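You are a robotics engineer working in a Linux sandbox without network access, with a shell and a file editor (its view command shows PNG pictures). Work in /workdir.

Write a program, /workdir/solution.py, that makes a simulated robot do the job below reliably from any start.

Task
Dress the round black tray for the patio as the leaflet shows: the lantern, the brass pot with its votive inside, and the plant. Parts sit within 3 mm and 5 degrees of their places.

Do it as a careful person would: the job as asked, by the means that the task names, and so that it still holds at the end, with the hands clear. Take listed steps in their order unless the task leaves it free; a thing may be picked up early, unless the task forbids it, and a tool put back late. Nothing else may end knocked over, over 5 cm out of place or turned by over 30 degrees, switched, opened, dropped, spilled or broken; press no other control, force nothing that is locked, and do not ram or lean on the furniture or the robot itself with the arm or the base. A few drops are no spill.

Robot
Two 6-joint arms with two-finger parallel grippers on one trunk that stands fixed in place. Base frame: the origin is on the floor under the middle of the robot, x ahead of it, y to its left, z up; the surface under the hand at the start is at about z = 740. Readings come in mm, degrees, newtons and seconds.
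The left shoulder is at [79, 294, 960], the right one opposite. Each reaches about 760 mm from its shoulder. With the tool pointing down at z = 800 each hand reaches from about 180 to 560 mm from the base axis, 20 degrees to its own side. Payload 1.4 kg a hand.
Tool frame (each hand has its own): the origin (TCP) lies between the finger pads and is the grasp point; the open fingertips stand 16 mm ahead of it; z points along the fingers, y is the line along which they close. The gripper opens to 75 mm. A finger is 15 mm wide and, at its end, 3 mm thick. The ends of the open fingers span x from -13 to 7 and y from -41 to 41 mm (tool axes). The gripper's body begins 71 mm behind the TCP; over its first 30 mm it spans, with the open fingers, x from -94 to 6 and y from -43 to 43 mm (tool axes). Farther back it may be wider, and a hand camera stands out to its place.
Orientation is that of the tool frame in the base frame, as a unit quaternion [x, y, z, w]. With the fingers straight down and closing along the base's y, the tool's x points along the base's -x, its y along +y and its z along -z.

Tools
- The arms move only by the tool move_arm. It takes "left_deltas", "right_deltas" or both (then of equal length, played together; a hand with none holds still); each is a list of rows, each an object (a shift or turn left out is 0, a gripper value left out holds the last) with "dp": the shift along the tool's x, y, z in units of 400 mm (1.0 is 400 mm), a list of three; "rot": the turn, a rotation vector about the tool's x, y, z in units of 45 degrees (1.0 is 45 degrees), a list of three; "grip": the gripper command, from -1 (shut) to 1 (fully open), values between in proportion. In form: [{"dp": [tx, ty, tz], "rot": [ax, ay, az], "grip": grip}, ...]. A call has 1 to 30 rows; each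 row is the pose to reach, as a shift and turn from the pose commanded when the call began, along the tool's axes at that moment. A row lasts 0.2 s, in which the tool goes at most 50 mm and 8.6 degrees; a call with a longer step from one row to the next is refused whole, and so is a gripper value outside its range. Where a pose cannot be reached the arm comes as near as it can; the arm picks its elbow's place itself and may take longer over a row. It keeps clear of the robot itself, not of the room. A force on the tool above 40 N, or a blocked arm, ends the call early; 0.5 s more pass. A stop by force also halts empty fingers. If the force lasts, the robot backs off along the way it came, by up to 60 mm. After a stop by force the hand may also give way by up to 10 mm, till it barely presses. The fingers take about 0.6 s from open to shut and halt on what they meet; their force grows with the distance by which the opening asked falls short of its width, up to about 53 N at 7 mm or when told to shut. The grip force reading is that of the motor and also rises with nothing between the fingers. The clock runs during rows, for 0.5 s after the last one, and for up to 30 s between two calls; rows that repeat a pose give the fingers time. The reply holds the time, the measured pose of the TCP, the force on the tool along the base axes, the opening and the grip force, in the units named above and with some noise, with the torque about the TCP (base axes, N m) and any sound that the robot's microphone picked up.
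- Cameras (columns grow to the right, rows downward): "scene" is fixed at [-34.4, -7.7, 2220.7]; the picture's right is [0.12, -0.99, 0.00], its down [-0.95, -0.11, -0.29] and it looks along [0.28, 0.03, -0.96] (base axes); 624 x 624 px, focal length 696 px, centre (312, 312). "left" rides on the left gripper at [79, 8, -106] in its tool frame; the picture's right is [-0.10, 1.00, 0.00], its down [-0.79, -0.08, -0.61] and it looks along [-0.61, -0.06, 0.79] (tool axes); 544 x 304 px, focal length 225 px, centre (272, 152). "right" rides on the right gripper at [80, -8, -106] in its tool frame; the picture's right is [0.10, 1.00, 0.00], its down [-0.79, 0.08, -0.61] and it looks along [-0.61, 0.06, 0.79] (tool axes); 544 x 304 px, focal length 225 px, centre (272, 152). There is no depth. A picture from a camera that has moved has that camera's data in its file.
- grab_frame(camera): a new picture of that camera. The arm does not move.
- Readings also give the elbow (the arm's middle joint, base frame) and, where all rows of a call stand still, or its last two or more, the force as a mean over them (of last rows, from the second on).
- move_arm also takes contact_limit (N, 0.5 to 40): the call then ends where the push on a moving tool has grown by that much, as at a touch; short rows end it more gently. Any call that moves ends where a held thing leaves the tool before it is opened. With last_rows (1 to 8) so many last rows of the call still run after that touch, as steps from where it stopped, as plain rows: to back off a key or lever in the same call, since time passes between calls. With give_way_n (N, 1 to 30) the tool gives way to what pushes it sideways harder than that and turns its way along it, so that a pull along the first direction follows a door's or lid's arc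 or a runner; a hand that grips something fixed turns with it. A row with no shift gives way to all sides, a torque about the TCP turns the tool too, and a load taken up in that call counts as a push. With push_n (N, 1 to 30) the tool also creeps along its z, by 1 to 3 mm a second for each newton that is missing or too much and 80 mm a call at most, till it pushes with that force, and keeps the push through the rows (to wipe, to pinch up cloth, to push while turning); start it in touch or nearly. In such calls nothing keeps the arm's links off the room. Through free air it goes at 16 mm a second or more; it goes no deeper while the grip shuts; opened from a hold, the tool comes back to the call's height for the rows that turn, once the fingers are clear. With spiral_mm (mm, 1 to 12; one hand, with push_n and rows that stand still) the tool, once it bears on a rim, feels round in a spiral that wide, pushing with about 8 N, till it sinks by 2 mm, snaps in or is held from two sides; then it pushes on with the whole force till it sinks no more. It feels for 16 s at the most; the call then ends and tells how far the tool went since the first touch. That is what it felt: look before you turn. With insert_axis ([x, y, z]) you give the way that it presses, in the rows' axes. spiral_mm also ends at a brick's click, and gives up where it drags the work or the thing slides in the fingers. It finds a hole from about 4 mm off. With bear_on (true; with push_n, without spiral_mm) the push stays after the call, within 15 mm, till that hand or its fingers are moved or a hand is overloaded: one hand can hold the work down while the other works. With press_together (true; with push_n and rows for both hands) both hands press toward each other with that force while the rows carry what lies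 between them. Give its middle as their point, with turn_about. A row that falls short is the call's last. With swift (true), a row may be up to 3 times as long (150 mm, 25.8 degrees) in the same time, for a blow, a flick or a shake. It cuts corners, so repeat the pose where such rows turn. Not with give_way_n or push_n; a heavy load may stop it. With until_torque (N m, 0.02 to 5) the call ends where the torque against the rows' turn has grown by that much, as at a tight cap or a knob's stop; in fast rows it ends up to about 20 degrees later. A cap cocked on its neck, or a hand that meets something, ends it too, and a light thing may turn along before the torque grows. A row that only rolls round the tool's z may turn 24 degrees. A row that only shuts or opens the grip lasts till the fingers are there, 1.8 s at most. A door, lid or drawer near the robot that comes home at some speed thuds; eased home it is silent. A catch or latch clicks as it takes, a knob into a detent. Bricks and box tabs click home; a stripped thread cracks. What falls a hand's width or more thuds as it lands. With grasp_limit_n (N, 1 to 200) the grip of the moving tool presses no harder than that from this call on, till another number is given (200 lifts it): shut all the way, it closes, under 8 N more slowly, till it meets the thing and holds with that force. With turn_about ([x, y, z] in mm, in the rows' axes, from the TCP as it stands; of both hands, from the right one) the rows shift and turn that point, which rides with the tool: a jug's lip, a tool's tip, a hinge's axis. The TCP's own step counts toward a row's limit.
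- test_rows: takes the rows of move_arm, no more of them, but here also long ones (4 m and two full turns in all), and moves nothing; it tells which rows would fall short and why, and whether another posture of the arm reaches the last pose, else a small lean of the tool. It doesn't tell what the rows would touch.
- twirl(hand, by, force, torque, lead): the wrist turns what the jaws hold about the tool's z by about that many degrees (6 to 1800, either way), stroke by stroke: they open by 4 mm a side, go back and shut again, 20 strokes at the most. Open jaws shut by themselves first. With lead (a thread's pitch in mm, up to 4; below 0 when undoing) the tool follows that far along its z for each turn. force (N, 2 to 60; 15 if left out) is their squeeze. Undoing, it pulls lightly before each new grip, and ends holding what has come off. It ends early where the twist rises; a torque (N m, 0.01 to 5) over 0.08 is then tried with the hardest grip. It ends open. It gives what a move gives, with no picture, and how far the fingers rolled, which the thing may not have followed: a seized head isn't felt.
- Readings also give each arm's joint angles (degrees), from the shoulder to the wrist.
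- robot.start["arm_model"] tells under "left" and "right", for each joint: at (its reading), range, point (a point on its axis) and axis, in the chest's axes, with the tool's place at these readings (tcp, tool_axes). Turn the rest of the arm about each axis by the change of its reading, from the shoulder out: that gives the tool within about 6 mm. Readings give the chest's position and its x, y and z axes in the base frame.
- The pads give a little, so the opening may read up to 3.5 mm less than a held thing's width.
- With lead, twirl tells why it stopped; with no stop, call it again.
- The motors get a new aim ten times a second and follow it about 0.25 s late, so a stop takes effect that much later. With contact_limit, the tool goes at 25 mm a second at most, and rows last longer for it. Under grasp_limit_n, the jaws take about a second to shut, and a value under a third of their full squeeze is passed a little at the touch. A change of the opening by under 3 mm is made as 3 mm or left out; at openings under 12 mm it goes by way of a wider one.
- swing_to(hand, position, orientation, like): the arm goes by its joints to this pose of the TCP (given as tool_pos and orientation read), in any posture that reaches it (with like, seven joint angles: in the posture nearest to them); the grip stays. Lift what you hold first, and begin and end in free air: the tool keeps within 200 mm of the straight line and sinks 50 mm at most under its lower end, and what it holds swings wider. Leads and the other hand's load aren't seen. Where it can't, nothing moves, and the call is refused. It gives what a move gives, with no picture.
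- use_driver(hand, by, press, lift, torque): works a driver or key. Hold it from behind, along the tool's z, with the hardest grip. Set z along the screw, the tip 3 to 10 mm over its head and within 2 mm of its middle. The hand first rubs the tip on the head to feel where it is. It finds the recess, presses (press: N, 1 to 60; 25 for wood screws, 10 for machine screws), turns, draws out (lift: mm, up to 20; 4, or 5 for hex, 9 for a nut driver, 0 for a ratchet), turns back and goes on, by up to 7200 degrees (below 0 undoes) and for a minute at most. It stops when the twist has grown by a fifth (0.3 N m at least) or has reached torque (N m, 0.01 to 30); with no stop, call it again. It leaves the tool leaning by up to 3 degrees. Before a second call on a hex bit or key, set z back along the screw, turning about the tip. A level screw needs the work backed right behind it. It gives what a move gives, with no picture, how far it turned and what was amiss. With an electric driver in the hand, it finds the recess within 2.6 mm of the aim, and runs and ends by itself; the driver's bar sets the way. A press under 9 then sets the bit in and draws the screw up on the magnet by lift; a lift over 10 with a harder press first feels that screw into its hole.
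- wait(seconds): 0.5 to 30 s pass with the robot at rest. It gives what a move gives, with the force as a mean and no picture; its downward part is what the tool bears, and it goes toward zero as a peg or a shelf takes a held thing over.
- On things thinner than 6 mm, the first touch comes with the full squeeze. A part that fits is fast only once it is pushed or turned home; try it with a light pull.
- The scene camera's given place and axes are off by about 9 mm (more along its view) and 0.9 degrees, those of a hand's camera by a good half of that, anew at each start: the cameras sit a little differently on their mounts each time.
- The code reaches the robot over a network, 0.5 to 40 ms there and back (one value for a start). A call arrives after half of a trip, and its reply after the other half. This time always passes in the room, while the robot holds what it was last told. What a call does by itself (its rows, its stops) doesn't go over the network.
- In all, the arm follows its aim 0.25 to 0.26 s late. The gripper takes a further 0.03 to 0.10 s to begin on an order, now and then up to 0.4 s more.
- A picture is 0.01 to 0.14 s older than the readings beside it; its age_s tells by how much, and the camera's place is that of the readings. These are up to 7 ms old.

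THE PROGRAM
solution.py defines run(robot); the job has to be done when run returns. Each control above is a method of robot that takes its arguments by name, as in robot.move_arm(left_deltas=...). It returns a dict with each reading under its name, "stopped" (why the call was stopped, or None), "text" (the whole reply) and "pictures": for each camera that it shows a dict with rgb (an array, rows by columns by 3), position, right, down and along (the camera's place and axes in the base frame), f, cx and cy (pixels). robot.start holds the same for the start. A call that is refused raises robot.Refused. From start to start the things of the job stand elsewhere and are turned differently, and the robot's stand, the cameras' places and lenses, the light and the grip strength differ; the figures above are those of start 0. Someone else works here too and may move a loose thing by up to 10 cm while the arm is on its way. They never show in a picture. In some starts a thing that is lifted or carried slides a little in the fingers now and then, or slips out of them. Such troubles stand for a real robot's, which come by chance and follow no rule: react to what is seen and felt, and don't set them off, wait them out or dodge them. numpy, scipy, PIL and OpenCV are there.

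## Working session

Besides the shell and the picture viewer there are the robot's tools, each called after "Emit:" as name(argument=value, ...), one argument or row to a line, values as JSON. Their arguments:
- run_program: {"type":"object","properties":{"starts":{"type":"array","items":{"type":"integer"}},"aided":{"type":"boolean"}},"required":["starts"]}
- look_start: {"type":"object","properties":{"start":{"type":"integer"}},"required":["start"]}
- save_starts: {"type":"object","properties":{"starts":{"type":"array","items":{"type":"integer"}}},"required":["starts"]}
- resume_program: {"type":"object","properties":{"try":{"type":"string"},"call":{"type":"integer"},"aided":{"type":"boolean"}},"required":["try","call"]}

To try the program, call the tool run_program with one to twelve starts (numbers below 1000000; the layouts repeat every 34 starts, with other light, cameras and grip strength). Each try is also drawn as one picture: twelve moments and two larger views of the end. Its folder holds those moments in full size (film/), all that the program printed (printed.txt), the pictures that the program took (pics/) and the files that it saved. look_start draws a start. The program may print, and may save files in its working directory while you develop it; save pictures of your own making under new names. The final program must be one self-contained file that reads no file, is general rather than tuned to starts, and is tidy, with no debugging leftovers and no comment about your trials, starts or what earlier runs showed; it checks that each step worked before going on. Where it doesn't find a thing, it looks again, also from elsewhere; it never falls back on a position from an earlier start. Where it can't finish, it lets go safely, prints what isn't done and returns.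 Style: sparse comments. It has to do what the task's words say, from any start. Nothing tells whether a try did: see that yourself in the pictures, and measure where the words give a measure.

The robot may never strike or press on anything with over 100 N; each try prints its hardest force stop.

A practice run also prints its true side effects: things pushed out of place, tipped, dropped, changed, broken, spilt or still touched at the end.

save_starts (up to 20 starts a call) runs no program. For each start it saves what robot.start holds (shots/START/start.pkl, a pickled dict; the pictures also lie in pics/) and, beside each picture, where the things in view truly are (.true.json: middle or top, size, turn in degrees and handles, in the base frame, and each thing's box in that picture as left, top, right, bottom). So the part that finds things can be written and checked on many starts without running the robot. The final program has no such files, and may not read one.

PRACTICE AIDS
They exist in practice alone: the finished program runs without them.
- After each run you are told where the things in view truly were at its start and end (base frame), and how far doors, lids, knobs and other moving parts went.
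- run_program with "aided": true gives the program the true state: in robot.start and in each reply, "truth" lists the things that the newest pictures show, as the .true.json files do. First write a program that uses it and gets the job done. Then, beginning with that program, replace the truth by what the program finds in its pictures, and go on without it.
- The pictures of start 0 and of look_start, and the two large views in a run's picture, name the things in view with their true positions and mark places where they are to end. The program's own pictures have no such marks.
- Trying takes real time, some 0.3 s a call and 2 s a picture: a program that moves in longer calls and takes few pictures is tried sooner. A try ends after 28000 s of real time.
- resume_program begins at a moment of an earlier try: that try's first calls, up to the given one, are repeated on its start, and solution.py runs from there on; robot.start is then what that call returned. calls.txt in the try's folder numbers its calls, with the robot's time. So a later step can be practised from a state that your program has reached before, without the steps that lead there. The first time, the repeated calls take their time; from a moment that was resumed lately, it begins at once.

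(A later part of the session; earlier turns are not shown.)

```bash
cd /workdir; cat src/c_arm.py; cat src/g_hands.py
```

```text
# ---------------------------------------------------------------- arms

MOUNTS = {'left': (-28.441, -31.367, 91.766), 'right': (-30.581, -27.72, 81.083)}
ZERO, WOBBLE, LASH, FLEX, FOOT, LENS = (slice(6 * k, 6 * k + 6) for k in range(6))
WOBBLE_SIZE = np.array([.06, .06, .07, .12, .12, .1]) * RAD
STIFFNESS = np.array([80., 80, 80, 10, 10, 10])
FINGER_CUTS = ((16, -4.5, 6, 2.5), (9, -10, 7.5, 3), (1, -17, 8, 3.8), (-8, -23, 9, 5), (-17, -29, 9.5, 6.3),
               (-28, -36, 10.5, 10), (-40, -48, 11.5, 14), (-52, -68, 12.5, 18), (-62, -94, 14, 18))
FINGER_DOTS = np.array([(x, y, z) for z, back, front, thick in FINGER_CUTS
                        for x in np.linspace(back, front, int((front - back) / 22) + 2) for y in (0, thick)])
BODY_BALLS = np.array([(x, y, -76, 15) for x in (-76, -44, -8) for y in (-30, 0, 30)]
                      + [(-44, 0, z, 33) for z in (-100, -130, -160, -185)] + [(-80, 0, -100, 16)]
                      + [(x, 0, -118, 10) for x in (5, 25, 45, 62)] + [(85, 0, -115, 26)], float)
HAND_RADII = np.r_[BODY_BALLS[:, 3], np.zeros(2 * len(FINGER_DOTS))]


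def hand_dots(opening):
    finger = FINGER_DOTS + [0, opening / 2, 0]
    return np.vstack([BODY_BALLS[:, :3], finger, finger * [1, -1, 1]])


class Friction:
    """Learns how far each joint's command has to lead the joint."""

    def __init__(self):
        self.x = np.r_[np.zeros(6), .33, .45, .3, 1, 1, 1, 0, -.03, -.04, 0, -.5, 0, 0, .125, .16, .35, .1, 0, 0]
        self.P = np.diag(np.r_[[.12] * 6, .08, [.15] * 5, 0, .02, .02, .2, .3, 0, 0, .025, .025, .2, .2, 0, 0] ** 2)

    @staticmethod
    def terms(way, torque, per_kg):
        diagonal = [np.eye(6) * v[..., None] for v in (1 + 0 * way, way, torque, way * abs(torque))]
        return np.concatenate(diagonal + [-(per_kg / STIFFNESS / RAD)[..., None]], -1)

    def expect_load(self, kg):
        self.x[-1] = kg
        self.P[-1] = self.P[:, -1] = 0
        self.P[-1, -1] = (kg / 4) ** 2

    def learn(self, terms, lead, travel):
        self.P[:6, :6] += np.diag(np.full(6, .02 ** 2 + .07 ** 2 * min(travel, 1)))
        noise = .17 ** 2 + (lead - terms @ self.x) ** 2 / 6
        gain = self.P @ terms.T @ np.linalg.inv(terms @ self.P @ terms.T + np.diag(noise))
        self.x += gain @ (lead - terms @ self.x)
        self.P -= gain @ terms @ self.P


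class Arm:
    """One arm: where it truly is, and moves that make up for its friction."""

    def __init__(self, job, name):
        self.job, self.name, self.side = job, name, 1 if name == 'left' else -1
        self.shoulder = np.array([60., 300. * self.side, 960.])
        self.error = np.zeros(36)
        self.error[LASH] = np.array([-.17, -.07, -.03, -.07, -.09, -.08]) * RAD
        self.error[FLEX] = np.array([0, .07, .05, .7, 1., 0]) * RAD
        self.error[FOOT] = sigmas((9, 0, -3), (0, -1, 0))
        self.index = job.belief.add(self, np.r_[
            np.array([.8, .8, .8, 2.5, 1.5, 1.5]) * RAD, WOBBLE_SIZE, np.full(6, .05 * RAD),
            np.array([0, .06, .08, .3, .4, 0]) * RAD, sigmas((7, 2, 3), (.4, .6, 0)), sigmas((4.5, 3, 6), .45)])
        start = job.robot.start
        self.q = self.command = self.reading(start)
        self.width, self.opening = start[name + '_width'], OPEN
        camera = np.r_[start['pictures'][name]['position'], 1]
        self.mount = pose(turn(np.array(MOUNTS[name]) * RAD), (inverse(chain(self.shoulder, self.q)[0]) @ camera)[:3])
        self.lash = np.zeros(6)
        self.friction = Friction()
        self.held = self.hold = None
        self.hand_looks = 0

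    def nudge(self, step):
        self.error += step

    def reading(self, reply):
        a, s = reply[self.name + '_joint angles'], -self.side
        q = np.array([s * a[0], a[1], a[3], a[4], s * (90 - a[5]), s * a[6]]) * RAD
        T, points, axes = chain(self.shoulder, q)
        J = np.cross(axes, T[:3, 3] - points).T
        return q + J.T @ np.linalg.solve(J @ J.T + 30 ** 2 * 20 * np.eye(3), reply[self.name + '_tool_pos'] - T[:3, 3])

    def torques(self, q):
        T, points, axes = chain(self.shoulder, q)
        spot = self.held.T @ [0, 0, self.held.shape.height / 2, 1] if self.held else np.array([0, 0, 0, 1.])
        per_kg = load_lever(points, axes, (T @ spot)[..., :3])
        return own_weight(points, axes) + (self.held.shape.kg if self.held else 0) * per_kg, per_kg

    def slack(self, q, lash):
        e = self.error
        return e[ZERO] + e[WOBBLE] + e[LASH] * lash + e[FLEX] * self.torques(q)[0]

    def footing(self):
        return nudged(shift(*self.shoulder), self.error[FOOT]) @ shift(*-self.shoulder)

    def links(self, q, lash=0.):
        T, points, axes = chain(self.shoulder, q + self.slack(q, lash))
        foot = self.footing()
        return foot @ T, carry(foot, points), axes @ foot[:3, :3].T

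    def balls(self, q, opening):
        """Centres and radii of balls that cover the links and the hand, and the tool's pose."""
        T, points, axes = self.links(q)
        links = [points[..., k, :] * (1 - f) + points[..., k + 1, :] * f
                 for k, steps in ((1, (.45, .7)), (2, (0, .2, .4, .6, .8)), (3, (0,))) for f in steps]
        links.append(points[..., 4, :] + 55 * axes[..., 4, :])
        radii = np.r_[np.full(len(links) - 1, 46.), 38, HAND_RADII]
        return np.concatenate([np.stack(links, -2), carry(T, hand_dots(opening))], -2), radii, T

    def tool(self):
        return self.links(self.q, self.lash)[0]

    def lens(self):
        return nudged(self.mount, self.error[LENS])

    def camera(self):
        return self.tool() @ self.lens()

    def solve(self, T, lash=0.):
        """The readings at which the tool truly has these poses."""
        bent = joints_for(self.shoulder, inverse(self.footing()) @ T)
        return bent - self.slack(bent - self.slack(bent, lash), lash)

    def jacobian(self, spot, with_lens=False):
        """How a spot that rides on the tool, or on the camera, depends on all estimates."""
        T, points, axes = self.links(self.q, self.lash)
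        joints = np.c_[np.cross(axes, spot - points), axes].T
        lens = lever(spot - (T @ self.lens())[:3, 3]) @ both(T) * with_lens
        J = np.zeros((6, len(self.job.belief.P)))
        J[:, self.index] = np.hstack([joints, joints, joints * self.lash, joints * self.torques(self.q)[0],
                                      lever(spot - points[0]), lens])
        return J

    def moved(self, q, via=()):
        """Follows the play in the joints to a new reading, and lets the local calibration fade."""
        for step in np.diff([self.q, *via, q], axis=0):
            self.lash = np.clip(self.lash + step / (.2 * RAD), -1, 1)
        keep = np.exp(-norm(q - self.q) / (35 * RAD))
        P, index = self.job.belief.P, self.index[WOBBLE]
        P[index] *= keep
        P[:, index] *= keep
        self.job.belief.loosen(index, WOBBLE_SIZE * np.sqrt(1 - keep ** 2))
        self.error[WOBBLE] *= keep
        self.q = q

    def send(self, commands, opening=None, **limits):
        """Plays joint commands, one to a row. False if the robot cut them short."""
        if opening is not None:
            self.opening = opening
        commands = np.clip(commands, LOW - 2.2 * RAD, HIGH + 2.2 * RAD)
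        for first in range(0, len(commands), 30):
            part = commands[first:first + 30]
            steps = inverse(chain(self.shoulder, self.command)[0]) @ chain(self.shoulder, part)[0]
            turns = Rotation.from_matrix(steps[:, :3, :3]).as_rotvec() / (45 * RAD)
            rows = [{'dp': (T[:3, 3] / 400).tolist(), 'rot': w.tolist(), 'grip': 2 * self.opening / OPEN - 1}
                    for T, w in zip(steps, turns)]
            try:
                self.reply = self.job.robot.move_arm(**{self.name + '_deltas': rows}, **limits)
            except self.job.robot.Refused as refusal:
                raise Trouble(f'a move of the {self.name} arm was refused') from refusal
            self.command, self.width = part[-1], self.reply[self.name + '_width']
            short = any('out of reach' in key for key in self.reply)
            if short or self.reply['stopped']:
                dbg('CUT', self.name, self.reply['stopped'], [k for k in self.reply if 'reach' in k])
                for arm in self.job.arms if self.reply['stopped'] else [self]:
                    arm.command = arm.reading(self.reply)
                return False
        return True

    def play(self, path, opening=None, touching=False, hold=1):
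        """Follows joint readings, one to a row, with the commands leading by the friction."""
        path = np.vstack([self.q, path])
        steps = np.diff(path, axis=0)
        way = np.sign(steps) * (abs(steps).sum(0) > .08 * RAD)
        way = np.vstack([way[:1], way])
        for k in range(1, len(way)):
            way[k] = np.where(abs(steps[k - 1]) > .003 * RAD, way[k], way[k - 1])
        commands = path + Friction.terms(way, *self.torques(path)) @ self.friction.x * RAD
        rows = [self.command]
        for u in commands:
            size = gap(*chain(self.shoulder, np.array([u, rows[-1]]))[0])
            n = int(max(norm(size[:3]) / 46, norm(size[3:]) / (8 * RAD))) + 1
            rows.extend(np.linspace(rows[-1], u, n + 1)[1:])
        done = self.send(rows[1:] + rows[-1:] * hold, opening)
        q = self.reading(self.reply)
        run = np.where(np.logical_and.accumulate((way[1:] == way[-1])[::-1])[::-1], steps, 0).sum(0)
        ran = way[-1] * (run + q - path[-1]) > .15 * RAD
        self.moved(q, [q - run - q + path[-1]] if done and len(steps) > 1 and (abs(run - steps.sum(0)) > .1 * RAD).any() else ())
        if not done:
            raise Trouble(f'the {self.name} arm was stopped')
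        if not touching:
            terms = Friction.terms(way[-1], *self.torques(q))
            self.friction.learn(terms[ran], (self.command - q)[ran] / RAD, norm(path[-1] - path[0]))
        dbg('play', self.name[0], len(rows), 'q', q / RAD, 'err', (q - path[-1]) / RAD, 'way', way[-1].astype(int), level=2)

    def travel(self, legs, speed=40., opening=None, touching=False):
        """Runs along legs of closely spaced joint readings, easing in and out of each."""
        path = []
        for leg in legs:
            T = chain(self.shoulder, leg)[0]
            length = np.maximum(norm(np.diff(T[:, :3, 3], axis=0), axis=1), norm(np.diff(leg, axis=0), axis=1) * 330)
            way = np.r_[0, np.cumsum(length + 1e-9)]
            pace = np.minimum(np.arange(int(way[-1] / speed) + 3) + 1, 3.)
            f = np.cumsum(np.minimum(pace, pace[::-1]))
            path.append(np.column_stack([np.interp(f / f[-1] * way[-1], way, joint) for joint in leg.T]))
        self.play(np.vstack(path), opening, touching)

    def glide(self, goal, speed=2.5, touching=False):
        """A slow straight move that ends as exactly at a tool pose as the joints allow."""
        start, end = self.tool(), self.solve(goal, self.lash)
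        end = self.solve(goal, np.clip(self.lash + (end - self.q) / (.2 * RAD), -1, 1))
        step = gap(goal, start)
        f = np.linspace(0, 1, int(np.clip(max(norm(step[:3]), 200 * norm(step[3:])) / speed, 3, 26)) + 1)[:, None]
        path = self.solve(nudged(start, f * step))
        if not np.isfinite(path).all() or not within(end, -2 * RAD):
            raise Trouble(f'the {self.name} arm cannot reach that far')
        self.play((path + (1 - f) * (self.q - path[0]) + f * (end - path[-1]))[1:], touching=touching)

    def grips(self):
        return self.hold.least < self.width < self.hold.width + 9

    def grip(self, opening, newtons=200):
        """Sets the fingers, with the joints relaxed to the middle of their friction."""
        rest = self.q + Friction.terms(np.zeros(6), *self.torques(self.q)) @ self.friction.x * RAD
        done = self.send(np.linspace(self.command, rest, 3)[[1, 2, 2, 2, 2, 2]], opening, grasp_limit_n=newtons)
        for _ in range(8 * (opening == 0)):
            before = self.width
            done = done and self.send(np.array([rest] * 3))
            if before - self.width < .4:
                break
        self.moved(self.reading(self.reply))
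        if not done:
            raise Trouble(f'the {self.name} hand was stopped')


# ---------------------------------------------------------------- handling

AROUND = spin(Z, np.arange(0, 360, 10) * RAD)


class Hold:
    """A way to hold a thing: tool poses in its frame, each with a cost, to be turned about its axis."""

    def __init__(self, grasps, width, depth, newtons, least=None, spare=26):
        self.grasps, self.width, self.depth, self.newtons = grasps, width, depth, newtons
        self.least, self.opening = least or max(width - 6, 1), min(width + spare, OPEN)


def upright_hold(wall, width, tips, top, newtons):
    """By a wall of this radius, or with 0 across the middle, from the height of the tips up to the top."""
    grasps = []
    for pitch, side in itertools.product(np.array([-35, -25, -15, 0, 8, 16, 24, 32, 40, 48]) * RAD, (1, -1) if wall else (0,)):
        T = spin(Y, np.pi - pitch)
        pad = carry(T, subdivide(FINGER[:7] * [1, 0, 1], 1))
        lift = tips - pad[:, Z].min()
        inside = pad[pad[:, Z] + lift < top, X]
        middle = (inside.min() + inside.max()) / 2 if wall else carry(T, np.array([[-1., 0, 7]]))[0, X]
        across = side * (wall - np.ptp(inside) ** 2 / 16 / wall) if wall else 0
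        grasps.append((shift(-middle, across, lift) @ T, ((pitch - 13 * RAD) / (30 * RAD)) ** 2))
    return Hold(grasps, width, top - tips, newtons)


def slanted(height, slant, deep=6):
    """A grasp across the axis, with the fingers at this angle to it."""
    return shift(z=height) @ spin(Y, np.pi - slant * RAD) @ shift(1, 0, -deep)


def lying_hold(height, width, newtons):
    slants = 42, 48, 54, 62, 75, 90, 110, 126, 135
    return Hold([(slanted(height, side * slant, 7), 0) for slant in slants for side in (1, -1)], width, 30, newtons, spare=22)


HOLDS = {'planter': upright_hold(53.7, 5.2, 80.5, 97, 200), 'pot': upright_hold(50.5, 4, 38, 61.5, 200),
         'sleeve': upright_hold(51.1, 5.8, 124, 149.5, 200), 'lantern base': upright_hold(0, 56.4, 10.5, 27.5, 35),
         'votive': upright_hold(0, 40, 21, 43.5, 20), 'candle': upright_hold(0, 46, 52, 90, 25),
         'pot lid': upright_hold(0, 16, 29, 44.5, 35), 'lantern lid': upright_hold(0, 22, 27.5, 42.5, 35),
         'sprig': Hold([(slanted(70 + slant / 3, slant), (slant - 48) / 16) for slant in (48, 55, 62, 69, 76)], 37, 34, 8, 27, 27)}
BY_LEAVES = Hold([(slanted(height + 6 * (slant < 50), side * slant), abs(slant - 90) / 40 + abs(height - 100) / 4)
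                  for height in (100, 112) for slant in (90, 70, 110, 56, 130, 48, 42, 37, 141) for side in (1, -1)], 37, 34, 8, 27, 27)
BY_STEM = Hold([(slanted(max(height - less, 9), side * slant, 8), 1 + abs(slant - 90) / 40 + less / 15) for less in (0, 18, 37)
                for height, slant in ((32, 90), (42, 108), (22, 72), (46, 122), (14, 55), (46, 134), (12, 45), (46, 145), (10, 36), (46, 157))
< truncated lines 281-350 >
...hese tool poses. After setbacks, chance has a say.

        With a limit, only the best pose is sought, and only if it costs less than that.
        """
        q = arm.solve(self.backed(tools, np.array([0, rise / 2, rise])[:, None, None], up))
        least = np.where(within(q, 2 * RAD).all(0) & (tools[:, Z, Z] < .1), self.strain(q[0]) + .3 * self.strain(q[2]), np.inf)
        least += extra + .7 * min(self.setbacks, 3) * (self.random.random(len(least)) + self.random.random())
        order, cost = np.argsort(least)[:np.isfinite(least).sum()], np.full(len(least), np.inf)
        order = order[(carry(tools[order], hand_dots(opening))[..., Z] - HAND_RADII).min(1) > TABLE]
        for k in np.split(order, range(40, len(order), 40)) if len(order) else ():
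            if limit is not None and least[k[0]] + .2 > min(limit, cost.min()):
                break
            room = self.clearance(arm, q[:, k], opening, [thing], TABLE, True).min(0)
            cost[k] = least[k] + np.where(room > 1.5, np.maximum(1 - room / 20, 0) ** 2 * 5, np.inf)
        return cost

    def take_cost(self, arm, thing, hold, grasp, limit=None):
        rise = max(hold.depth + 25, self.headroom(thing))
        return self.stand_cost(arm, thing.pose() @ AROUND @ grasp, rise, hold.opening, thing, self.way_in(thing), limit=limit)

    def seat_cost(self, arm, thing, seat, grasp):
        hold = HOLDS[thing.name]
        tools = shift(*seat.spot()) @ AROUND @ grasp
        return tools, self.stand_cost(arm, tools, max(seat.hover, hold.depth + 12), hold.width + 10, thing)

    def choose(self, thing, seat, arms):
        """The cost, arm and grasp of the best way to take a thing that also suits its seat, if it has one."""
        hold, options = HOLDS[thing.name], [(np.inf, None, None)]
        for arm, (grasp, dislike) in itertools.product(arms, hold.grasps):
            cost = self.take_cost(arm, thing, hold, grasp) + dislike
            if seat and np.isfinite(cost).any():
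                leaving = self.seat_cost(arm, thing, seat, grasp)[1]
                cost += 1.5 * (np.tile(leaving.reshape(4, -1).min(0), 4) if thing is self.planter else leaving.min())
            options.append((cost.min(), arm, AROUND[cost.argmin()] @ grasp))
        cost, arm, grasp = min(options, key=lambda option: option[0])
        dbg('choose', thing.name, arm and arm.name, cost, 'pitch', arm and np.arccos(-grasp[2, 2]) / RAD)
        return cost, arm, grasp

    def way_out(self, arm):
        """The shift that takes the gripped thing off its place: straight up, unless something hangs over it."""
        if arm.held not in self.sprigs or arm.held.tilt() < 45 * RAD:
            return UP * (45 if arm.held in self.sprigs else max(self.headroom(arm.held), 24))
        ways = np.vstack([[0, 0, 30], circle(75, 8, np.arange(0, 360, 20) * RAD)])
        q = np.nan_to_num([arm.solve(shift(*share * ways.T) @ arm.tool()) for share in (.2, .4, .6, .8, 1)])
        room = np.where(within(q).all(0), self.clearance(arm, q, floor=TABLE - 30), -99)
        return ways[0 if room[-1, 0] > min(8, room[0, 0] + 5) else np.argmax(np.minimum(room, 25).mean(0) + room.min(0))]

    def take(self, arm, thing, hold, grasp):
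        """Grips a thing and lifts it, making sure at each stage that it is still there."""
        start, up = thing.pose(), self.way_in(thing)
        socketed = thing in self.sprigs and thing.tilt() < 8 * RAD

        def goal():
            return (upright(thing.pose()) if socketed else thing.pose()) @ grasp

        def confirm(least):
            if not self.sighted(self.look(arm, thing), thing, least - .03 * self.setbacks) or norm(thing.spot() - start[:3, 3]) > 20:
                thing.missed += 1
                raise Trouble(f'the {thing.name} is not where it was')

        self.park(self.other(arm))
        self.go(arm, arm.solve(self.backed(goal(), hold.depth + 25, up)), hold.opening)
        arm.hold = hold
        for way in (hold.depth + 4, 0):
            confirm(.45)
            arm.glide(self.backed(goal(), way, up), 3.)
        thing.shaded = True
        for allowed in (1.5, 2.5, 3.5, 5) if socketed else (4, 6, 12 if hold is ASKEW else 7):
            confirm(.35)
            dbg('at grasp', gap(arm.tool(), goal()) / sigmas(1, 1))
            if norm(gap(arm.tool(), goal())[:3]) < allowed:
                break
            arm.glide(goal(), touching=True)
        else:
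            raise Trouble(f'the fingers are not around the {thing.name}')
        arm.grip(0, hold.newtons)
        dbg('gripped', thing.name, arm.width)
        tool = arm.tool()
        skew = np.cross(tool[:3, 1], thing.T[:3, 2]) * (tool[:3, 1] @ thing.T[:3, 2]) * (hold is ASKEW or socketed)
        thing.nudge(lever((thing.spot() - tool[:3, 3]) * (not socketed)) @ np.r_[0, 0, 0, skew])
        thing.loosen((2, 2, .7), np.array([1.5, 1.5, 3]) + abs(skew) / RAD / 3, tool[:3, 3])
        self.look(arm, thing)
        if not arm.grips():
            raise Trouble(f'the {thing.name} is not in the fingers')
        thing.hand_to(arm)
        arm.glide(shift(*self.way_out(arm)) @ arm.tool(), 3., touching=True)
        self.check_load(arm, .6, 2)
        dbg('lifted', thing.name, arm.width, gap(thing.T, inverse(grasp)) / sigmas(1, 1))

    def check_load(self, arm, mm, degrees, *others, eye=None):
        """Looks how the held thing lies in the fingers now."""
        thing = arm.held
        thing.loosen((mm, mm, mm + .5), degrees)
        self.look(eye or arm, *others, thing)
        if not arm.grips() or thing.missed > 1:
            raise Trouble(f'the {thing.name} has slipped')
        for other in others:
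            if other.missed > 1:
                raise Trouble(f'the {other.name} is not where it was')

    def aim(self, arm, tool, spot):
        """The tool pose near this one in which the held thing stands upright on a spot."""
        R = upright(tool @ arm.held.T)[:3, :3]
        if arm.held is self.planter:
            R = turn([0, 0, -wrap(np.arctan2(R[1, 0], R[0, 0]), np.pi / 2)]) @ R
        return pose(R, spot) @ inverse(arm.held.T)

    def approaches(self, arm, seat):
        """Tool poses for setting the held thing down, the best first."""
        tools, cost = self.seat_cost(arm, arm.held, seat, inverse(arm.held.T))
        cost += .1 * np.nan_to_num(abs(arm.solve(tools) - arm.q)[:, 5])
        if arm.held is self.planter and seat.leeway < 5:
            cost[np.arange(len(cost)) % 9 > 0] = np.inf
        if not np.isfinite(cost).any():
            raise Trouble(f'the {arm.held.name} cannot be brought to its place')
        return tools[np.argsort(cost)[:np.isfinite(cost).sum()]]

    def second_opinion(self, arm, seat):
        """Has the other hand look at the held part from the side."""
        watcher = self.other(arm)
        try:
            self.view_from(watcher, arm.held.spot() + [0, 0, 5], 190 + arm.held.shape.height / 2, 55, row=80, through=[arm.held])
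        except Trouble:
            return
        self.check_load(arm, 1.5, 2, seat.host, eye=watcher)
        seat.miss(arm.held)  # dbg
        self.park(watcher)

    def lower(self, arm, seat):
        """Brings the held part down on its seat, again and again until it sits right."""
        thing, tool, drift = arm.held, self.approaches(arm, seat)[0], np.zeros(3)

        def move(height):
            above = thing.spot()[Z] - seat.spot()[Z]
            touching = min(height, above) < seat.depth + 1.5
            if touching and height > max(above, seat.depth):
                arm.glide(shift(z=height + 3 - above) @ arm.tool(), touching=True)
            arm.glide(self.aim(arm, tool, seat.target() - drift + [0, 0, height]), touching=height < seat.depth + 1.5)
            for other in self.stack(seat) if touching else ():
                other.loosen((.8, .8, 0))
            self.check_load(arm, .2, .5, seat.host)
            seat.miss(thing)  # dbg
            off = thing.spot() - seat.target()
            if height > seat.depth or not seat.depth:
                drift[:2] = np.clip(drift[:2] + .35 * np.clip(off[:2], -2, 2), -2.5, 2.5)
            return norm(off[:2]), off[Z]

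        self.go(arm, arm.solve(shift(z=seat.hover) @ tool))
        self.check_load(arm, .3, .7, seat.host)
        for attempt in range(6):
            if seat.depth and attempt in (1, 3):
                move(seat.hover)
                self.second_opinion(arm, seat)
            if attempt == 0 or seat.depth:
                move(seat.depth + 16)
            for more in (0, .3, .6, .9) if seat.depth else (1.5, 3):
                if move(seat.depth + 6)[0] < 1 + more:
                    break
            if seat.depth > 12 and move(seat.depth - 6)[1] > seat.depth - 2.5:
                continue
            beside, above = move(-1.5)
            if above > 1.5 and beside < seat.leeway:
                beside, above = move(-3)
            if beside < seat.leeway + .12 * attempt and above < 3 and thing.tilt() < 3 * RAD:
                return
        raise Trouble(f'the {thing.name} does not go into its place')

    def let_go(self, arm):
        """Opens the fingers and draws them clear."""
        thing, hold = arm.held, arm.hold
        if thing:
            thing.hand_to(None)
        arm.grip(min(hold.width + 13, OPEN) if thing else hold.opening)
        if thing:
            thing.loosen(1.5, 1.5)
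        arm.hold = None
        arm.glide(self.backed(arm.tool(), hold.depth + 12, self.way_in(thing) if thing else UP), 4.)

    def sink(self, arm):
        """Lowers the held thing straight down, as far as there is room."""
        tools = shift(z=-np.arange(0, 240, 1.5)) @ arm.tool()
        q = arm.solve(tools)
        free = within(q, -RAD) & (self.clearance(arm, np.nan_to_num(q)) > -1)
        arm.glide(tools[max(free.argmin() - 1, 0)], touching=True)

    def free_spots(self, arm, thing, avoid=None):
        """Places on the table where a part has room to stand, the best first."""
        x, y = grid(np.arange(-60, 260, 40.), arm.side * np.arange(230, 480, 40.))
        spots = self.tray.spot() + np.c_[x, y, 0 * x]
        room = np.min([shape.distance(carry(inverse(T), spots + [0, 0, 10])) for shape, T in self.solids([thing])], 0) - thing.shape.radius
        worth = np.minimum(room, 70) - .05 * norm(spots - thing.spot(), axis=1)
        if avoid:
            worth += .3 * np.minimum(norm(spots - avoid.spot(), axis=1), 300)
        order = np.argsort(-worth)
        return spots[order[room[order] > 12]]

    def set_aside(self, arm, avoid=None):
        """Stands the held part on a free stretch of the table. False if the arm cannot."""
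        for spot in self.free_spots(arm, arm.held, avoid):
            seat = Seat(self.tray, spot - self.tray.spot(), leeway=10)
            if self.seat_cost(arm, arm.held, seat, inverse(arm.held.T))[1].min() < 9 + min(self.setbacks, 3):
                tool = self.approaches(arm, seat)[0]
                self.go(arm, arm.solve(self.aim(arm, tool, spot + [0, 0, 25])))
                self.check_load(arm, .5, 1)
                arm.glide(self.aim(arm, tool, spot - [0, 0, 2]), touching=True)
                thing = arm.held
                self.let_go(arm)
                self.rest(thing, self.tray, seat.spot, 100.)
                self.look(arm, thing)
                return True
        return False

    def beds(self, arm, thing):
        """Free places on the table to lay a thing, those from which it is easily set upright first, and their costs."""
        x, y, heading = grid(np.arange(-120, 200, 40.), arm.side * np.arange(210, 460, 40.), np.arange(0, 360, 20) * RAD)
        beds = shift(*(self.tray.spot() + np.c_[x, y, 0 * x]).T) @ spin(Z, heading) @ thing.shape.on_side
        skin = carry(beds, thing.shape.skin)
        room = np.min([shape.distance(carry(inverse(T), skin)).min(1) for shape, T in self.solids([thing])], 0)
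        beds, room = beds[room > 15], room[room > 15]
        grasp = HOLDS['sprig'].grasps[1][0] if thing in self.sprigs else TURNING.get(thing.name, [HOLDS[thing.name]])[0].grasps[2][0]
        cost = np.minimum(self.stand_cost(arm, beds @ grasp, 60, OPEN, thing), 10) + 3 * np.maximum(1 - room / 50, 0)
        return beds[np.argsort(cost)], np.sort(cost)

    def laying(self, arm, thing, hold, grasp, beds, costs, limit):
        """The cost and tool pose of the best way to lay a thing down with this grasp, or to let it go just over the table."""
        tools = (beds[:, None] @ AROUND[::2] @ grasp).reshape(-1, 4, 4)
        extra = costs.repeat(len(AROUND) // 2) + 4 * tools[:, Z, Y] ** 2
        for lift in 0, 10:
            cost = self.stand_cost(arm, shift(z=lift) @ tools, hold.depth + 20, hold.width + 14, thing, extra=extra + lift / 3, limit=limit)
            if np.isfinite(cost).any():
                return cost.min(), shift(z=lift) @ tools[cost.argmin()]
        return np.inf, None

    def rearrangement(self, arm, thing):
        """The cost, hold and grasp of the best way to stand a part up, or to lay a thing out better, or at least nearer."""
        beds, costs = self.beds(arm, thing)
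        upright = (shift(*self.free_spots(arm, thing)[:24].T)[:, None] @ AROUND[::2]).reshape(-1, 4, 4)
        best = np.inf, None, None
        for hold in TURNING.get(thing.name, [HOLDS[thing.name]]):
            for grasp, dislike in hold.grasps:
                taking = self.take_cost(arm, thing, hold, grasp, best[0] - dislike) + dislike
                left = best[0] - taking.min() if np.isfinite(taking).any() else 0
                if left > 0:
                    putting = min(self.laying(arm, thing, hold, grasp, beds[:60], costs[:60], min(left, 12))[0], 12)
                    if thing not in self.sprigs:
                        putting = self.stand_cost(arm, upright @ grasp, 40, hold.opening, thing, limit=8).min(initial=putting + 8)
                    if putting < left:
                        best = taking.min() + putting, hold, AROUND[taking.argmin()] @ grasp
        return best

    def lay_down(self, arm):
        """Lays the held thing on a free stretch of the table."""
        thing, grasp = arm.held, inverse(arm.held.T)
        grasp = spin(Z, -np.arctan2(-grasp[X, Y], grasp[Y, Y])) @ grasp
        beds, costs = self.beds(arm, thing)
        cost, tool = self.laying(arm, thing, arm.hold, grasp, beds[:400], costs[:400], np.inf)
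        if tool is None:
            raise Trouble(f'there is no free place for the {thing.name}')
        self.go(arm, arm.solve(shift(z=25) @ tool))
        self.check_load(arm, 1, 2)
        self.sink(arm)
        self.let_go(arm)
        thing.loosen((8, 8, 3), (2, 2, 3))
        self.look(arm, thing)

    def put_down(self, arm, avoid=None):
        if arm.held not in self.sprigs and self.set_aside(arm, avoid):
            return
        if arm.held.name not in TURNING:
            raise Trouble(f'there is no free place for the {arm.held.name}')
        self.lay_down(arm)
```

```bash
cd /workdir; cat src/i_job.py
```

```text
# ---------------------------------------------------------------- the job

FLOOR = 5.
PLAN = (7.7, -84.7), (-76.7, 35.8), (69.9, 48.3)  # the leaflet's plant, pot and lantern, from the tray's middle
SWEEP = (660, 110, 30), (630, 380, 25), (440, 440, 5), (430, 240, 5), (270, 360, 0)
SPRIG_SWEEP = (340, -380, 38), (200, -490, 20), (120, -270, 15), (-20, -400, 5), (-90, -520, 0)
SEARCH_ORDER = 'leaflet', 'planter', 'sleeve', 'pot', 'lantern base', 'lantern lid', 'pot lid', 'candle', 'votive', 'block'


class Job(Gardener):
    """The leaflet's steps, each checked and tried again if it went wrong."""

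    def __init__(self, robot):
        super().__init__(robot)
        tray, pot, base, sleeve = (self.parts[name] for name in ('tray', 'pot', 'lantern base', 'sleeve'))
        self.redos_left = 4
        right, front, back = (Seat(tray, (x, y, FLOOR)) for x, y in PLAN)
        self.seats = {'planter': right, 'pot': front, 'lantern base': back,
                      'votive': Seat(pot, (0, 0, 5), 7.5, 57, front), 'candle': Seat(base, (0, 0, 7), 20.5, 0, back),
                      'sleeve': Seat(base, (0, 0, 7), 8.5, 90, back),
                      'pot lid': Seat(pot, (0, 0, 54.7), 7, 0, front), 'lantern lid': Seat(sleeve, (0, 0, 142.7), 7, 0, back)}

    def survey(self, arm, spots, distance=400, lowest=None, bearing=None):
        """Pictures of spots of the table, leaving out those that the camera cannot get to."""
        views = []
        for x, y, slant in spots:
            try:
                self.view_from(arm, np.array([x, y, TABLE]), distance, slant, row=78, bearing=bearing,
                               lowest=lowest or (940 if x < 500 else 990), through=self.known())
                views.append(self.look(arm))
            except Trouble as trouble:
                dbg('skipped view', x, y, trouble)
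        return views

    def sweep(self, arm, jitter=0.):
        """Pictures of an arm's side of the table."""
        self.park(self.other(arm))
        spots = np.array(SWEEP) * [1, arm.side, 1] + [0, 40, 0]
        return self.survey(arm, spots + self.random.normal(size=spots.shape) * [jitter, jitter, 0], 400 - jitter)

    def calibrate(self, arm):
        """Looks at the tray from several sides."""
        self.park(self.other(arm))
        views = []
        for slant, twist in (20, 0), (10, 55), (28, -50), (5, -20), (35, 20), (15, 80):
            spot = np.array([400, 45 + 40 * arm.side, TABLE]) if self.tray.T is None else self.tray.spot()
            self.view_from(arm, spot, 370, slant, twist=twist * arm.side * RAD, row=95, lowest=975, through=self.known())
            views.append(self.look(arm, *[self.tray] * (self.tray.T is not None)))
            if self.tray.T is None:
                self.find(self.tray, views[-1:])
            if sum(self.sighted(view, self.tray) for view in views) == 3:
                self.learn_wood(views)
                return views
        self.tray.T = None
        raise Trouble('the tray was not found')

    def explore(self):
        views = []
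        for arm in self.arms:
            views += self.calibrate(arm)[:1] + self.sweep(arm)
        for more in (True, True, False):
            for name in SEARCH_ORDER:
                if self.parts[name].T is None:
                    self.find(self.parts[name], views)
            if all(part.T is not None for part in self.parts.values()) or not more:
                break
            views = self.sweep(self.right, 40) + self.sweep(self.left, 40)
        if self.leaflet.T is None:
            raise Trouble('the leaflet was not found')
        self.spot_sprigs()

    def loose_sprigs(self):
        return [sprig for sprig in self.sprigs if sprig not in self.placed]

    def spot_sprigs(self):
        """Finds the loose sprigs anew, also behind the leaflet and, after setbacks, on the tray."""
        arm, jitter = self.right, 12 * min(self.setbacks, 4)
        for either in self.arms:
            self.rise(either)
        self.park(self.left)
        views = []
        for spot, slant, distance, bearing in ((100, -200), 50, 300, -100), ((70, -230), 35, 260, -135):
            x, y = (self.leaflet.T @ [*spot, 0, 1])[:2] + self.random.normal(size=2) * jitter / 2
            views += self.survey(arm, [(x, y, slant)], distance + 20, 900, bearing * RAD)
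        spots = np.array(SPRIG_SWEEP + ((0, -60, 15), (-60, -200, 10)) * (self.setbacks > 1), float)
        spots[:, :2] += self.tray.spot()[:2] + self.random.normal(size=(len(spots), 2)) * jitter
        views += self.survey(arm, spots, 335, 920)
        if self.block.T is None or self.block.missed > 1:
            self.find(self.block, views)
        self.find_sprigs(views, self.loose_sprigs())

    def nearest_arm(self, spot):
        return min(self.arms, key=lambda arm: norm((arm.shoulder - spot) * [0, 1, 0] + [0, 30, 0]))

    def rise(self, arm):
        """Lifts a hand straight up, above all that may stand where it is not expected."""
        height = TABLE + 200 - arm.tool()[Z, 3]
        if height > 0:
            self.go(arm, self.raised(arm, arm.q, height))

    def end_views(self, thing):
        """Pictures of a lying part from above and from both its ends, which tell its top from its bottom."""
        x, y, _ = thing.middle()
        arm, heading = self.nearest_arm(thing.spot()), np.arctan2(thing.T[Y, Z], thing.T[X, Z])
        self.park(self.other(arm))
        return [view for slant, end in ((45, 0), (45, np.pi), (10, 0))
                for view in self.survey(arm, [(x, y, slant)], 170 + thing.shape.height, TABLE + 60, heading + end)]

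    def search(self, thing):
        """Looks for a lost part: around where it last was, then over the whole table."""
        last, thing.T = None if thing.T is None else thing.spot(), None
        seat = self.seats.get(thing.name)

        def spotted(views, near=None):
            if seat and seat.depth and seat.host in self.placed and self.find(thing, views, seat.spot()[Z] + 2, seat.spot(), 30, lean=3):
                return True
            levels = (TABLE, near), (TABLE + FLOOR, self.tray.spot())
            if any(self.find(thing, views, *level) for level in levels):
                return True
            for z, around in levels if thing.shape.on_side is not None else ():
                if self.find(thing, views, z, around, lying=True):
                    middle = thing.middle()
                    return self.find(thing, self.end_views(thing) + views[-2:], z, middle, lying=True)
            return len(views) > 4 and self.find(thing, views, TABLE + 9, near, lean=8)

        for arm in self.arms:
            self.rise(arm)
        if last is not None:
            arm, views = self.nearest_arm(last), []
            self.park(self.other(arm))
            for dx, dy in (0, 0), (70, 70), (-70, -70), (70, -70), (-70, 70):
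                views += self.survey(arm, [(last[X] + dx, last[Y] + dy, 5)], 330, 940)
                if len(views) > 1 and spotted(views, last):
                    return
        views = []
        for arm in self.arms:
            views += self.sweep(arm, 30) + self.survey(arm, [(*self.tray.spot()[:2], 10)])
        if not spotted(views):
            raise Trouble(f'the {thing.name} was not found')

    def inspect(self, thing, distance=210, times=None):
        """Looks at a thing from close by, and finds a part again if it has gone."""
        is_sprig = thing in self.sprigs
        wanted = times or 1 + is_sprig
        for slant in 15, 32, 5, 40, 22:
            if thing.T is None or thing.missed > 1:
                if is_sprig:
                    break
                self.search(thing)
            spot = thing.middle() + UP * thing.shape.height / 2 * thing.T[Z, Z] * (not is_sprig)
            arm = self.nearest_arm(spot)
            self.park(self.other(arm))
            self.view_from(arm, spot, distance, slant, through=[thing, *self.sprigs])
            missed = thing.missed
            if self.sighted(self.look(arm, thing), thing):
                thing.missed, wanted = 0, wanted - 1
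            else:
                thing.missed = max(thing.missed, missed + 1)
            if not wanted:
                return
        raise Trouble(f'the {thing.name} cannot be made out')

    def put_aside(self, thing, avoid):
        self.inspect(thing)
        _, arm, grasp = self.choose(thing, None, self.arms)
        if not arm:
            raise Trouble(f'the {thing.name} is out of reach')
        self.take(arm, thing, HOLDS[thing.name], grasp)
        self.put_down(arm, avoid)

    def stand_up(self, thing):
        """Sets a part that has fallen over upright, after turning it on the table if need be."""
        for _ in range(3):
            if thing.tilt() < 45 * RAD:
                return
            (_, hold, grasp), arm = min(((self.rearrangement(arm, thing), arm) for arm in self.arms), key=lambda option: option[0][0])
            dbg('stand up', thing.name, arm.name, _, hold and np.arccos(-grasp[2, 2]) / RAD)
            if not hold:
                self.make_room(thing, lambda: any(self.rearrangement(arm, thing)[1] for arm in self.arms))
            else:
                self.take(arm, thing, hold, grasp)
                self.put_down(arm)
            self.inspect(thing)
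        raise Trouble(f'the {thing.name} lies on its side')

    def make_room(self, thing, works):
        """Moves a neighbour without which taking a thing works, or else the thing itself, to a free place."""
        loose = [other for other in self.known() if other.name in self.seats and other not in self.placed]
        for other in sorted(loose, key=lambda other: norm(other.spot() - thing.spot()) or np.inf):
            if other is not thing:
                T, other.T = other.T, None
                helps, other.T = norm(T[:3, 3] - thing.spot()) < 300 and works(), T
            if (other is thing or helps) and self.choose(other, None, self.arms)[1]:
                return self.put_aside(other, thing)
        raise Trouble(f'the {thing.name} is out of reach')

    def sits(self, arm, thing, seat):
        """Whether a part that has been let go shows in its place."""
        self.rest(thing, seat.host, seat.spot, 1. if seat.depth else 100.)
        views = [self.look(arm, seat.host, thing)]
        for slant in (0, 20):
            self.view_from(arm, thing.spot() + [0, 0, thing.shape.height], 300 - 50 * bool(seat.depth), slant, row=85, through=self.known())
            views.append(self.look(arm, seat.host, thing))
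            if self.sighted(views[-1], thing):
                break
        seat.miss(thing)  # dbg
        off = thing.spot() - seat.target()
        twist = wrap(np.arctan2(thing.T[Y, X], thing.T[X, X]), np.pi / 2) if thing is self.planter else 0
        return (any(self.sighted(view, thing) for view in views) and norm(off[:2]) < seat.leeway + .3 + .2 * self.setbacks
                and abs(off[Z]) < 2.5 and max(thing.tilt(), abs(twist)) < 2.5 * RAD)

    def fit_part(self, name):
        thing, seat = self.parts[name], self.seats[name]
        if seat.host.missed and not self.covered(seat.host):
            self.inspect(seat.host, 210 + seat.host.shape.radius)
        self.inspect(thing)
        self.stand_up(thing)
        if not self.choose(thing, seat, self.arms)[1]:
            self.make_room(thing, lambda: self.choose(thing, seat, self.arms)[1])
            self.inspect(thing)
        _, arm, grasp = self.choose(thing, seat, self.arms)
        if not arm:
            raise Trouble(f'the {name} is out of reach')
        self.take(arm, thing, HOLDS[name], grasp)
        self.lower(arm, seat)
        self.let_go(arm)
        if not self.sits(arm, thing, seat):
            raise Trouble(f'the {name} is not in its place')
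        self.placed[thing] = seat
        dbg('placed', name, [(other.name, round(norm((other.spot() - seat.root.spot())[:2]), 1)) for other in self.stack(seat)])

    def strayed(self, thing):
        """Whether a part that has been placed is no longer where the plan has it."""
        if thing.T is None:
            return True
        off = thing.spot() - self.placed[thing].root.spot()
        return thing not in self.sprigs and (norm(off[:2]) > 2.8 or thing.tilt() > 4 * RAD)

    def undo_strays(self):
        """Frees the first part that has strayed of what stands over it, so that it is set anew."""
        planted = len(self.loose_sprigs()) < len(self.sprigs)
        for lowest, seat in self.placed.items():
            if lowest in self.sprigs or lowest is self.planter and planted or not self.redos_left:
                continue
            if lowest.missed > 2 and not self.covered(lowest):
                self.persist(self.inspect, lowest, 260)
            if self.strayed(lowest):
                dbg('UNSTACK', lowest.name)
                self.redos_left -= 1
                stack = self.stack(seat)
                for thing in stack[:stack.index(lowest):-1]:
                    del self.placed[thing]
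                    self.persist(self.put_aside, thing, lowest)
                del self.placed[lowest]
                return

    def ready_sprig(self, arm, seat):
        """A sprig that lies well for planting. If none does, one is laid out anew.

        Those that stand in the block come last: pulling at them may jolt others off it.
        """
        for turns_left in (2, 1, 0):
            if any(sprig.T is None or sprig.missed for sprig in self.loose_sprigs()):
                self.spot_sprigs()
            loose = [sprig for sprig in self.loose_sprigs() if sprig.T is not None]
            if not loose:
                raise Trouble('no more sprigs were found')
            for sprig in filter(seat.holds, loose):
                return sprig
            loose = [sprig for sprig in loose if sprig.tilt() > 8 * RAD or self.setbacks > 3] or loose
            cost, sprig = min(((self.choose(sprig, seat, [arm])[0], sprig) for sprig in loose), key=lambda option: option[0])
            if cost < 15 - 4 * turns_left + self.setbacks or not turns_left:
                break
            better, other = min(((self.rearrangement(arm, sprig)[0], sprig) for sprig in loose), key=lambda option: option[0])
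            if not np.isfinite(better) or better > cost + 4:
                break
            self.inspect(other)
            _, hold, grasp = self.rearrangement(arm, other)
            dbg('rearrange', better, hold and hold.width, hold is ASKEW)
            if hold:
                self.take(arm, other, hold, grasp)
                self.lay_down(arm)
                self.inspect(other, times=1)
        return sprig

    def fit_sprig(self, seat):
        arm, views = self.right, []
        sprig = self.ready_sprig(arm, seat)
        if not seat.holds(sprig):
            self.inspect(sprig)
            grasp = self.choose(sprig, seat, [arm])[2]
            if grasp is None:
                raise Trouble('no sprig is within reach')
            self.take(arm, sprig, HOLDS['sprig'], grasp)
            views.append(self.plant(arm, seat))
        if not (self.shows_planted(sprig, views) and seat.holds(sprig)):
            sprig.missed = 1
            raise Trouble('a sprig is not in its hole')
        self.socket(sprig, seat.spot())
        self.placed[sprig] = seat
        dbg('placed sprig')

    def free_hands(self):
        """Puts down what the hands hold and draws them back."""
        for arm, gently in itertools.product(self.arms, (True, True, False)):
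            try:
                if arm.held and arm.grips() and gently:
                    self.put_down(arm)
                elif arm.hold:
                    if arm.held and arm.grips():
                        self.sink(arm)
                    if arm.held:
                        arm.held.missed = 1
                    self.let_go(arm)
            except Trouble as trouble:
                dbg('TROUBLE in recovery', trouble)

    def persist(self, step, *arguments):
        """Tries a step until it has worked."""
        for self.setbacks in range(8):
            try:
                return step(*arguments)
            except (Trouble, ValueError) as trouble:
                dbg('TROUBLE', repr(trouble), trace=not isinstance(trouble, Trouble))
                last = trouble
                self.free_hands()
        raise last

    def fit_parts(self):
        while to_do := [name for name in self.seats if self.parts[name] not in self.placed]:
            self.persist(self.fit_part, to_do[0])
            self.undo_strays()

    def fit_sprigs(self):
        for sprig in self.loose_sprigs():
            sprig.missed = 1
        for seat in self.holes():
            if all(norm(seat.spot() - taken.spot()) > 20 for taken in self.placed.values()):
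                self.persist(self.fit_sprig, seat)

    def review(self):
        """Looks over the finished tray. A sprig that does not show no longer counts as placed."""
        views = []
        for arm in self.arms:
            self.park(self.other(arm))
            self.view_from(arm, self.tray.spot() + [0, 0, 90], 300, 10, row=95, through=self.known())
            views.append(self.look(arm, self.tray, self.parts['lantern lid'], self.parts['pot lid']))
        for sprig in self.sprigs:
            if sprig in self.placed and not self.shows_planted(sprig, views):
                del self.placed[sprig]
        dbg('review', [(thing.name, round(float(norm((thing.spot() - seat.root.spot())[:2])), 1), thing.missed) for thing, seat in self.placed.items()])

    def left_over(self):
        things = [self.parts[name] for name in self.seats] + self.sprigs
        return [thing.name for thing in things if thing not in self.placed or self.strayed(thing)]

    def dress(self):
        self.persist(self.explore)
        for last_round in False, True:
            self.fit_parts()
            self.fit_sprigs()
            self.persist(self.review)
            if last_round or not self.left_over():
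                return
            self.undo_strays()

    def finish(self):
        for arm in self.arms:
            try:
                self.park(arm)
            except Trouble as trouble:
                print(f'Not parked: {trouble}.')
        missing = self.left_over()
        print(f'Not in place: {", ".join(missing)}.' if missing else 'The tray is dressed.')


def run(robot):
    job = Job(robot)
    try:
        job.dress()
    except Exception as trouble:
        dbg('TROUBLE, the last', repr(trouble), trace=True)
        print(f'Stopped: {trouble}.')
        job.free_hands()
    job.finish()
```

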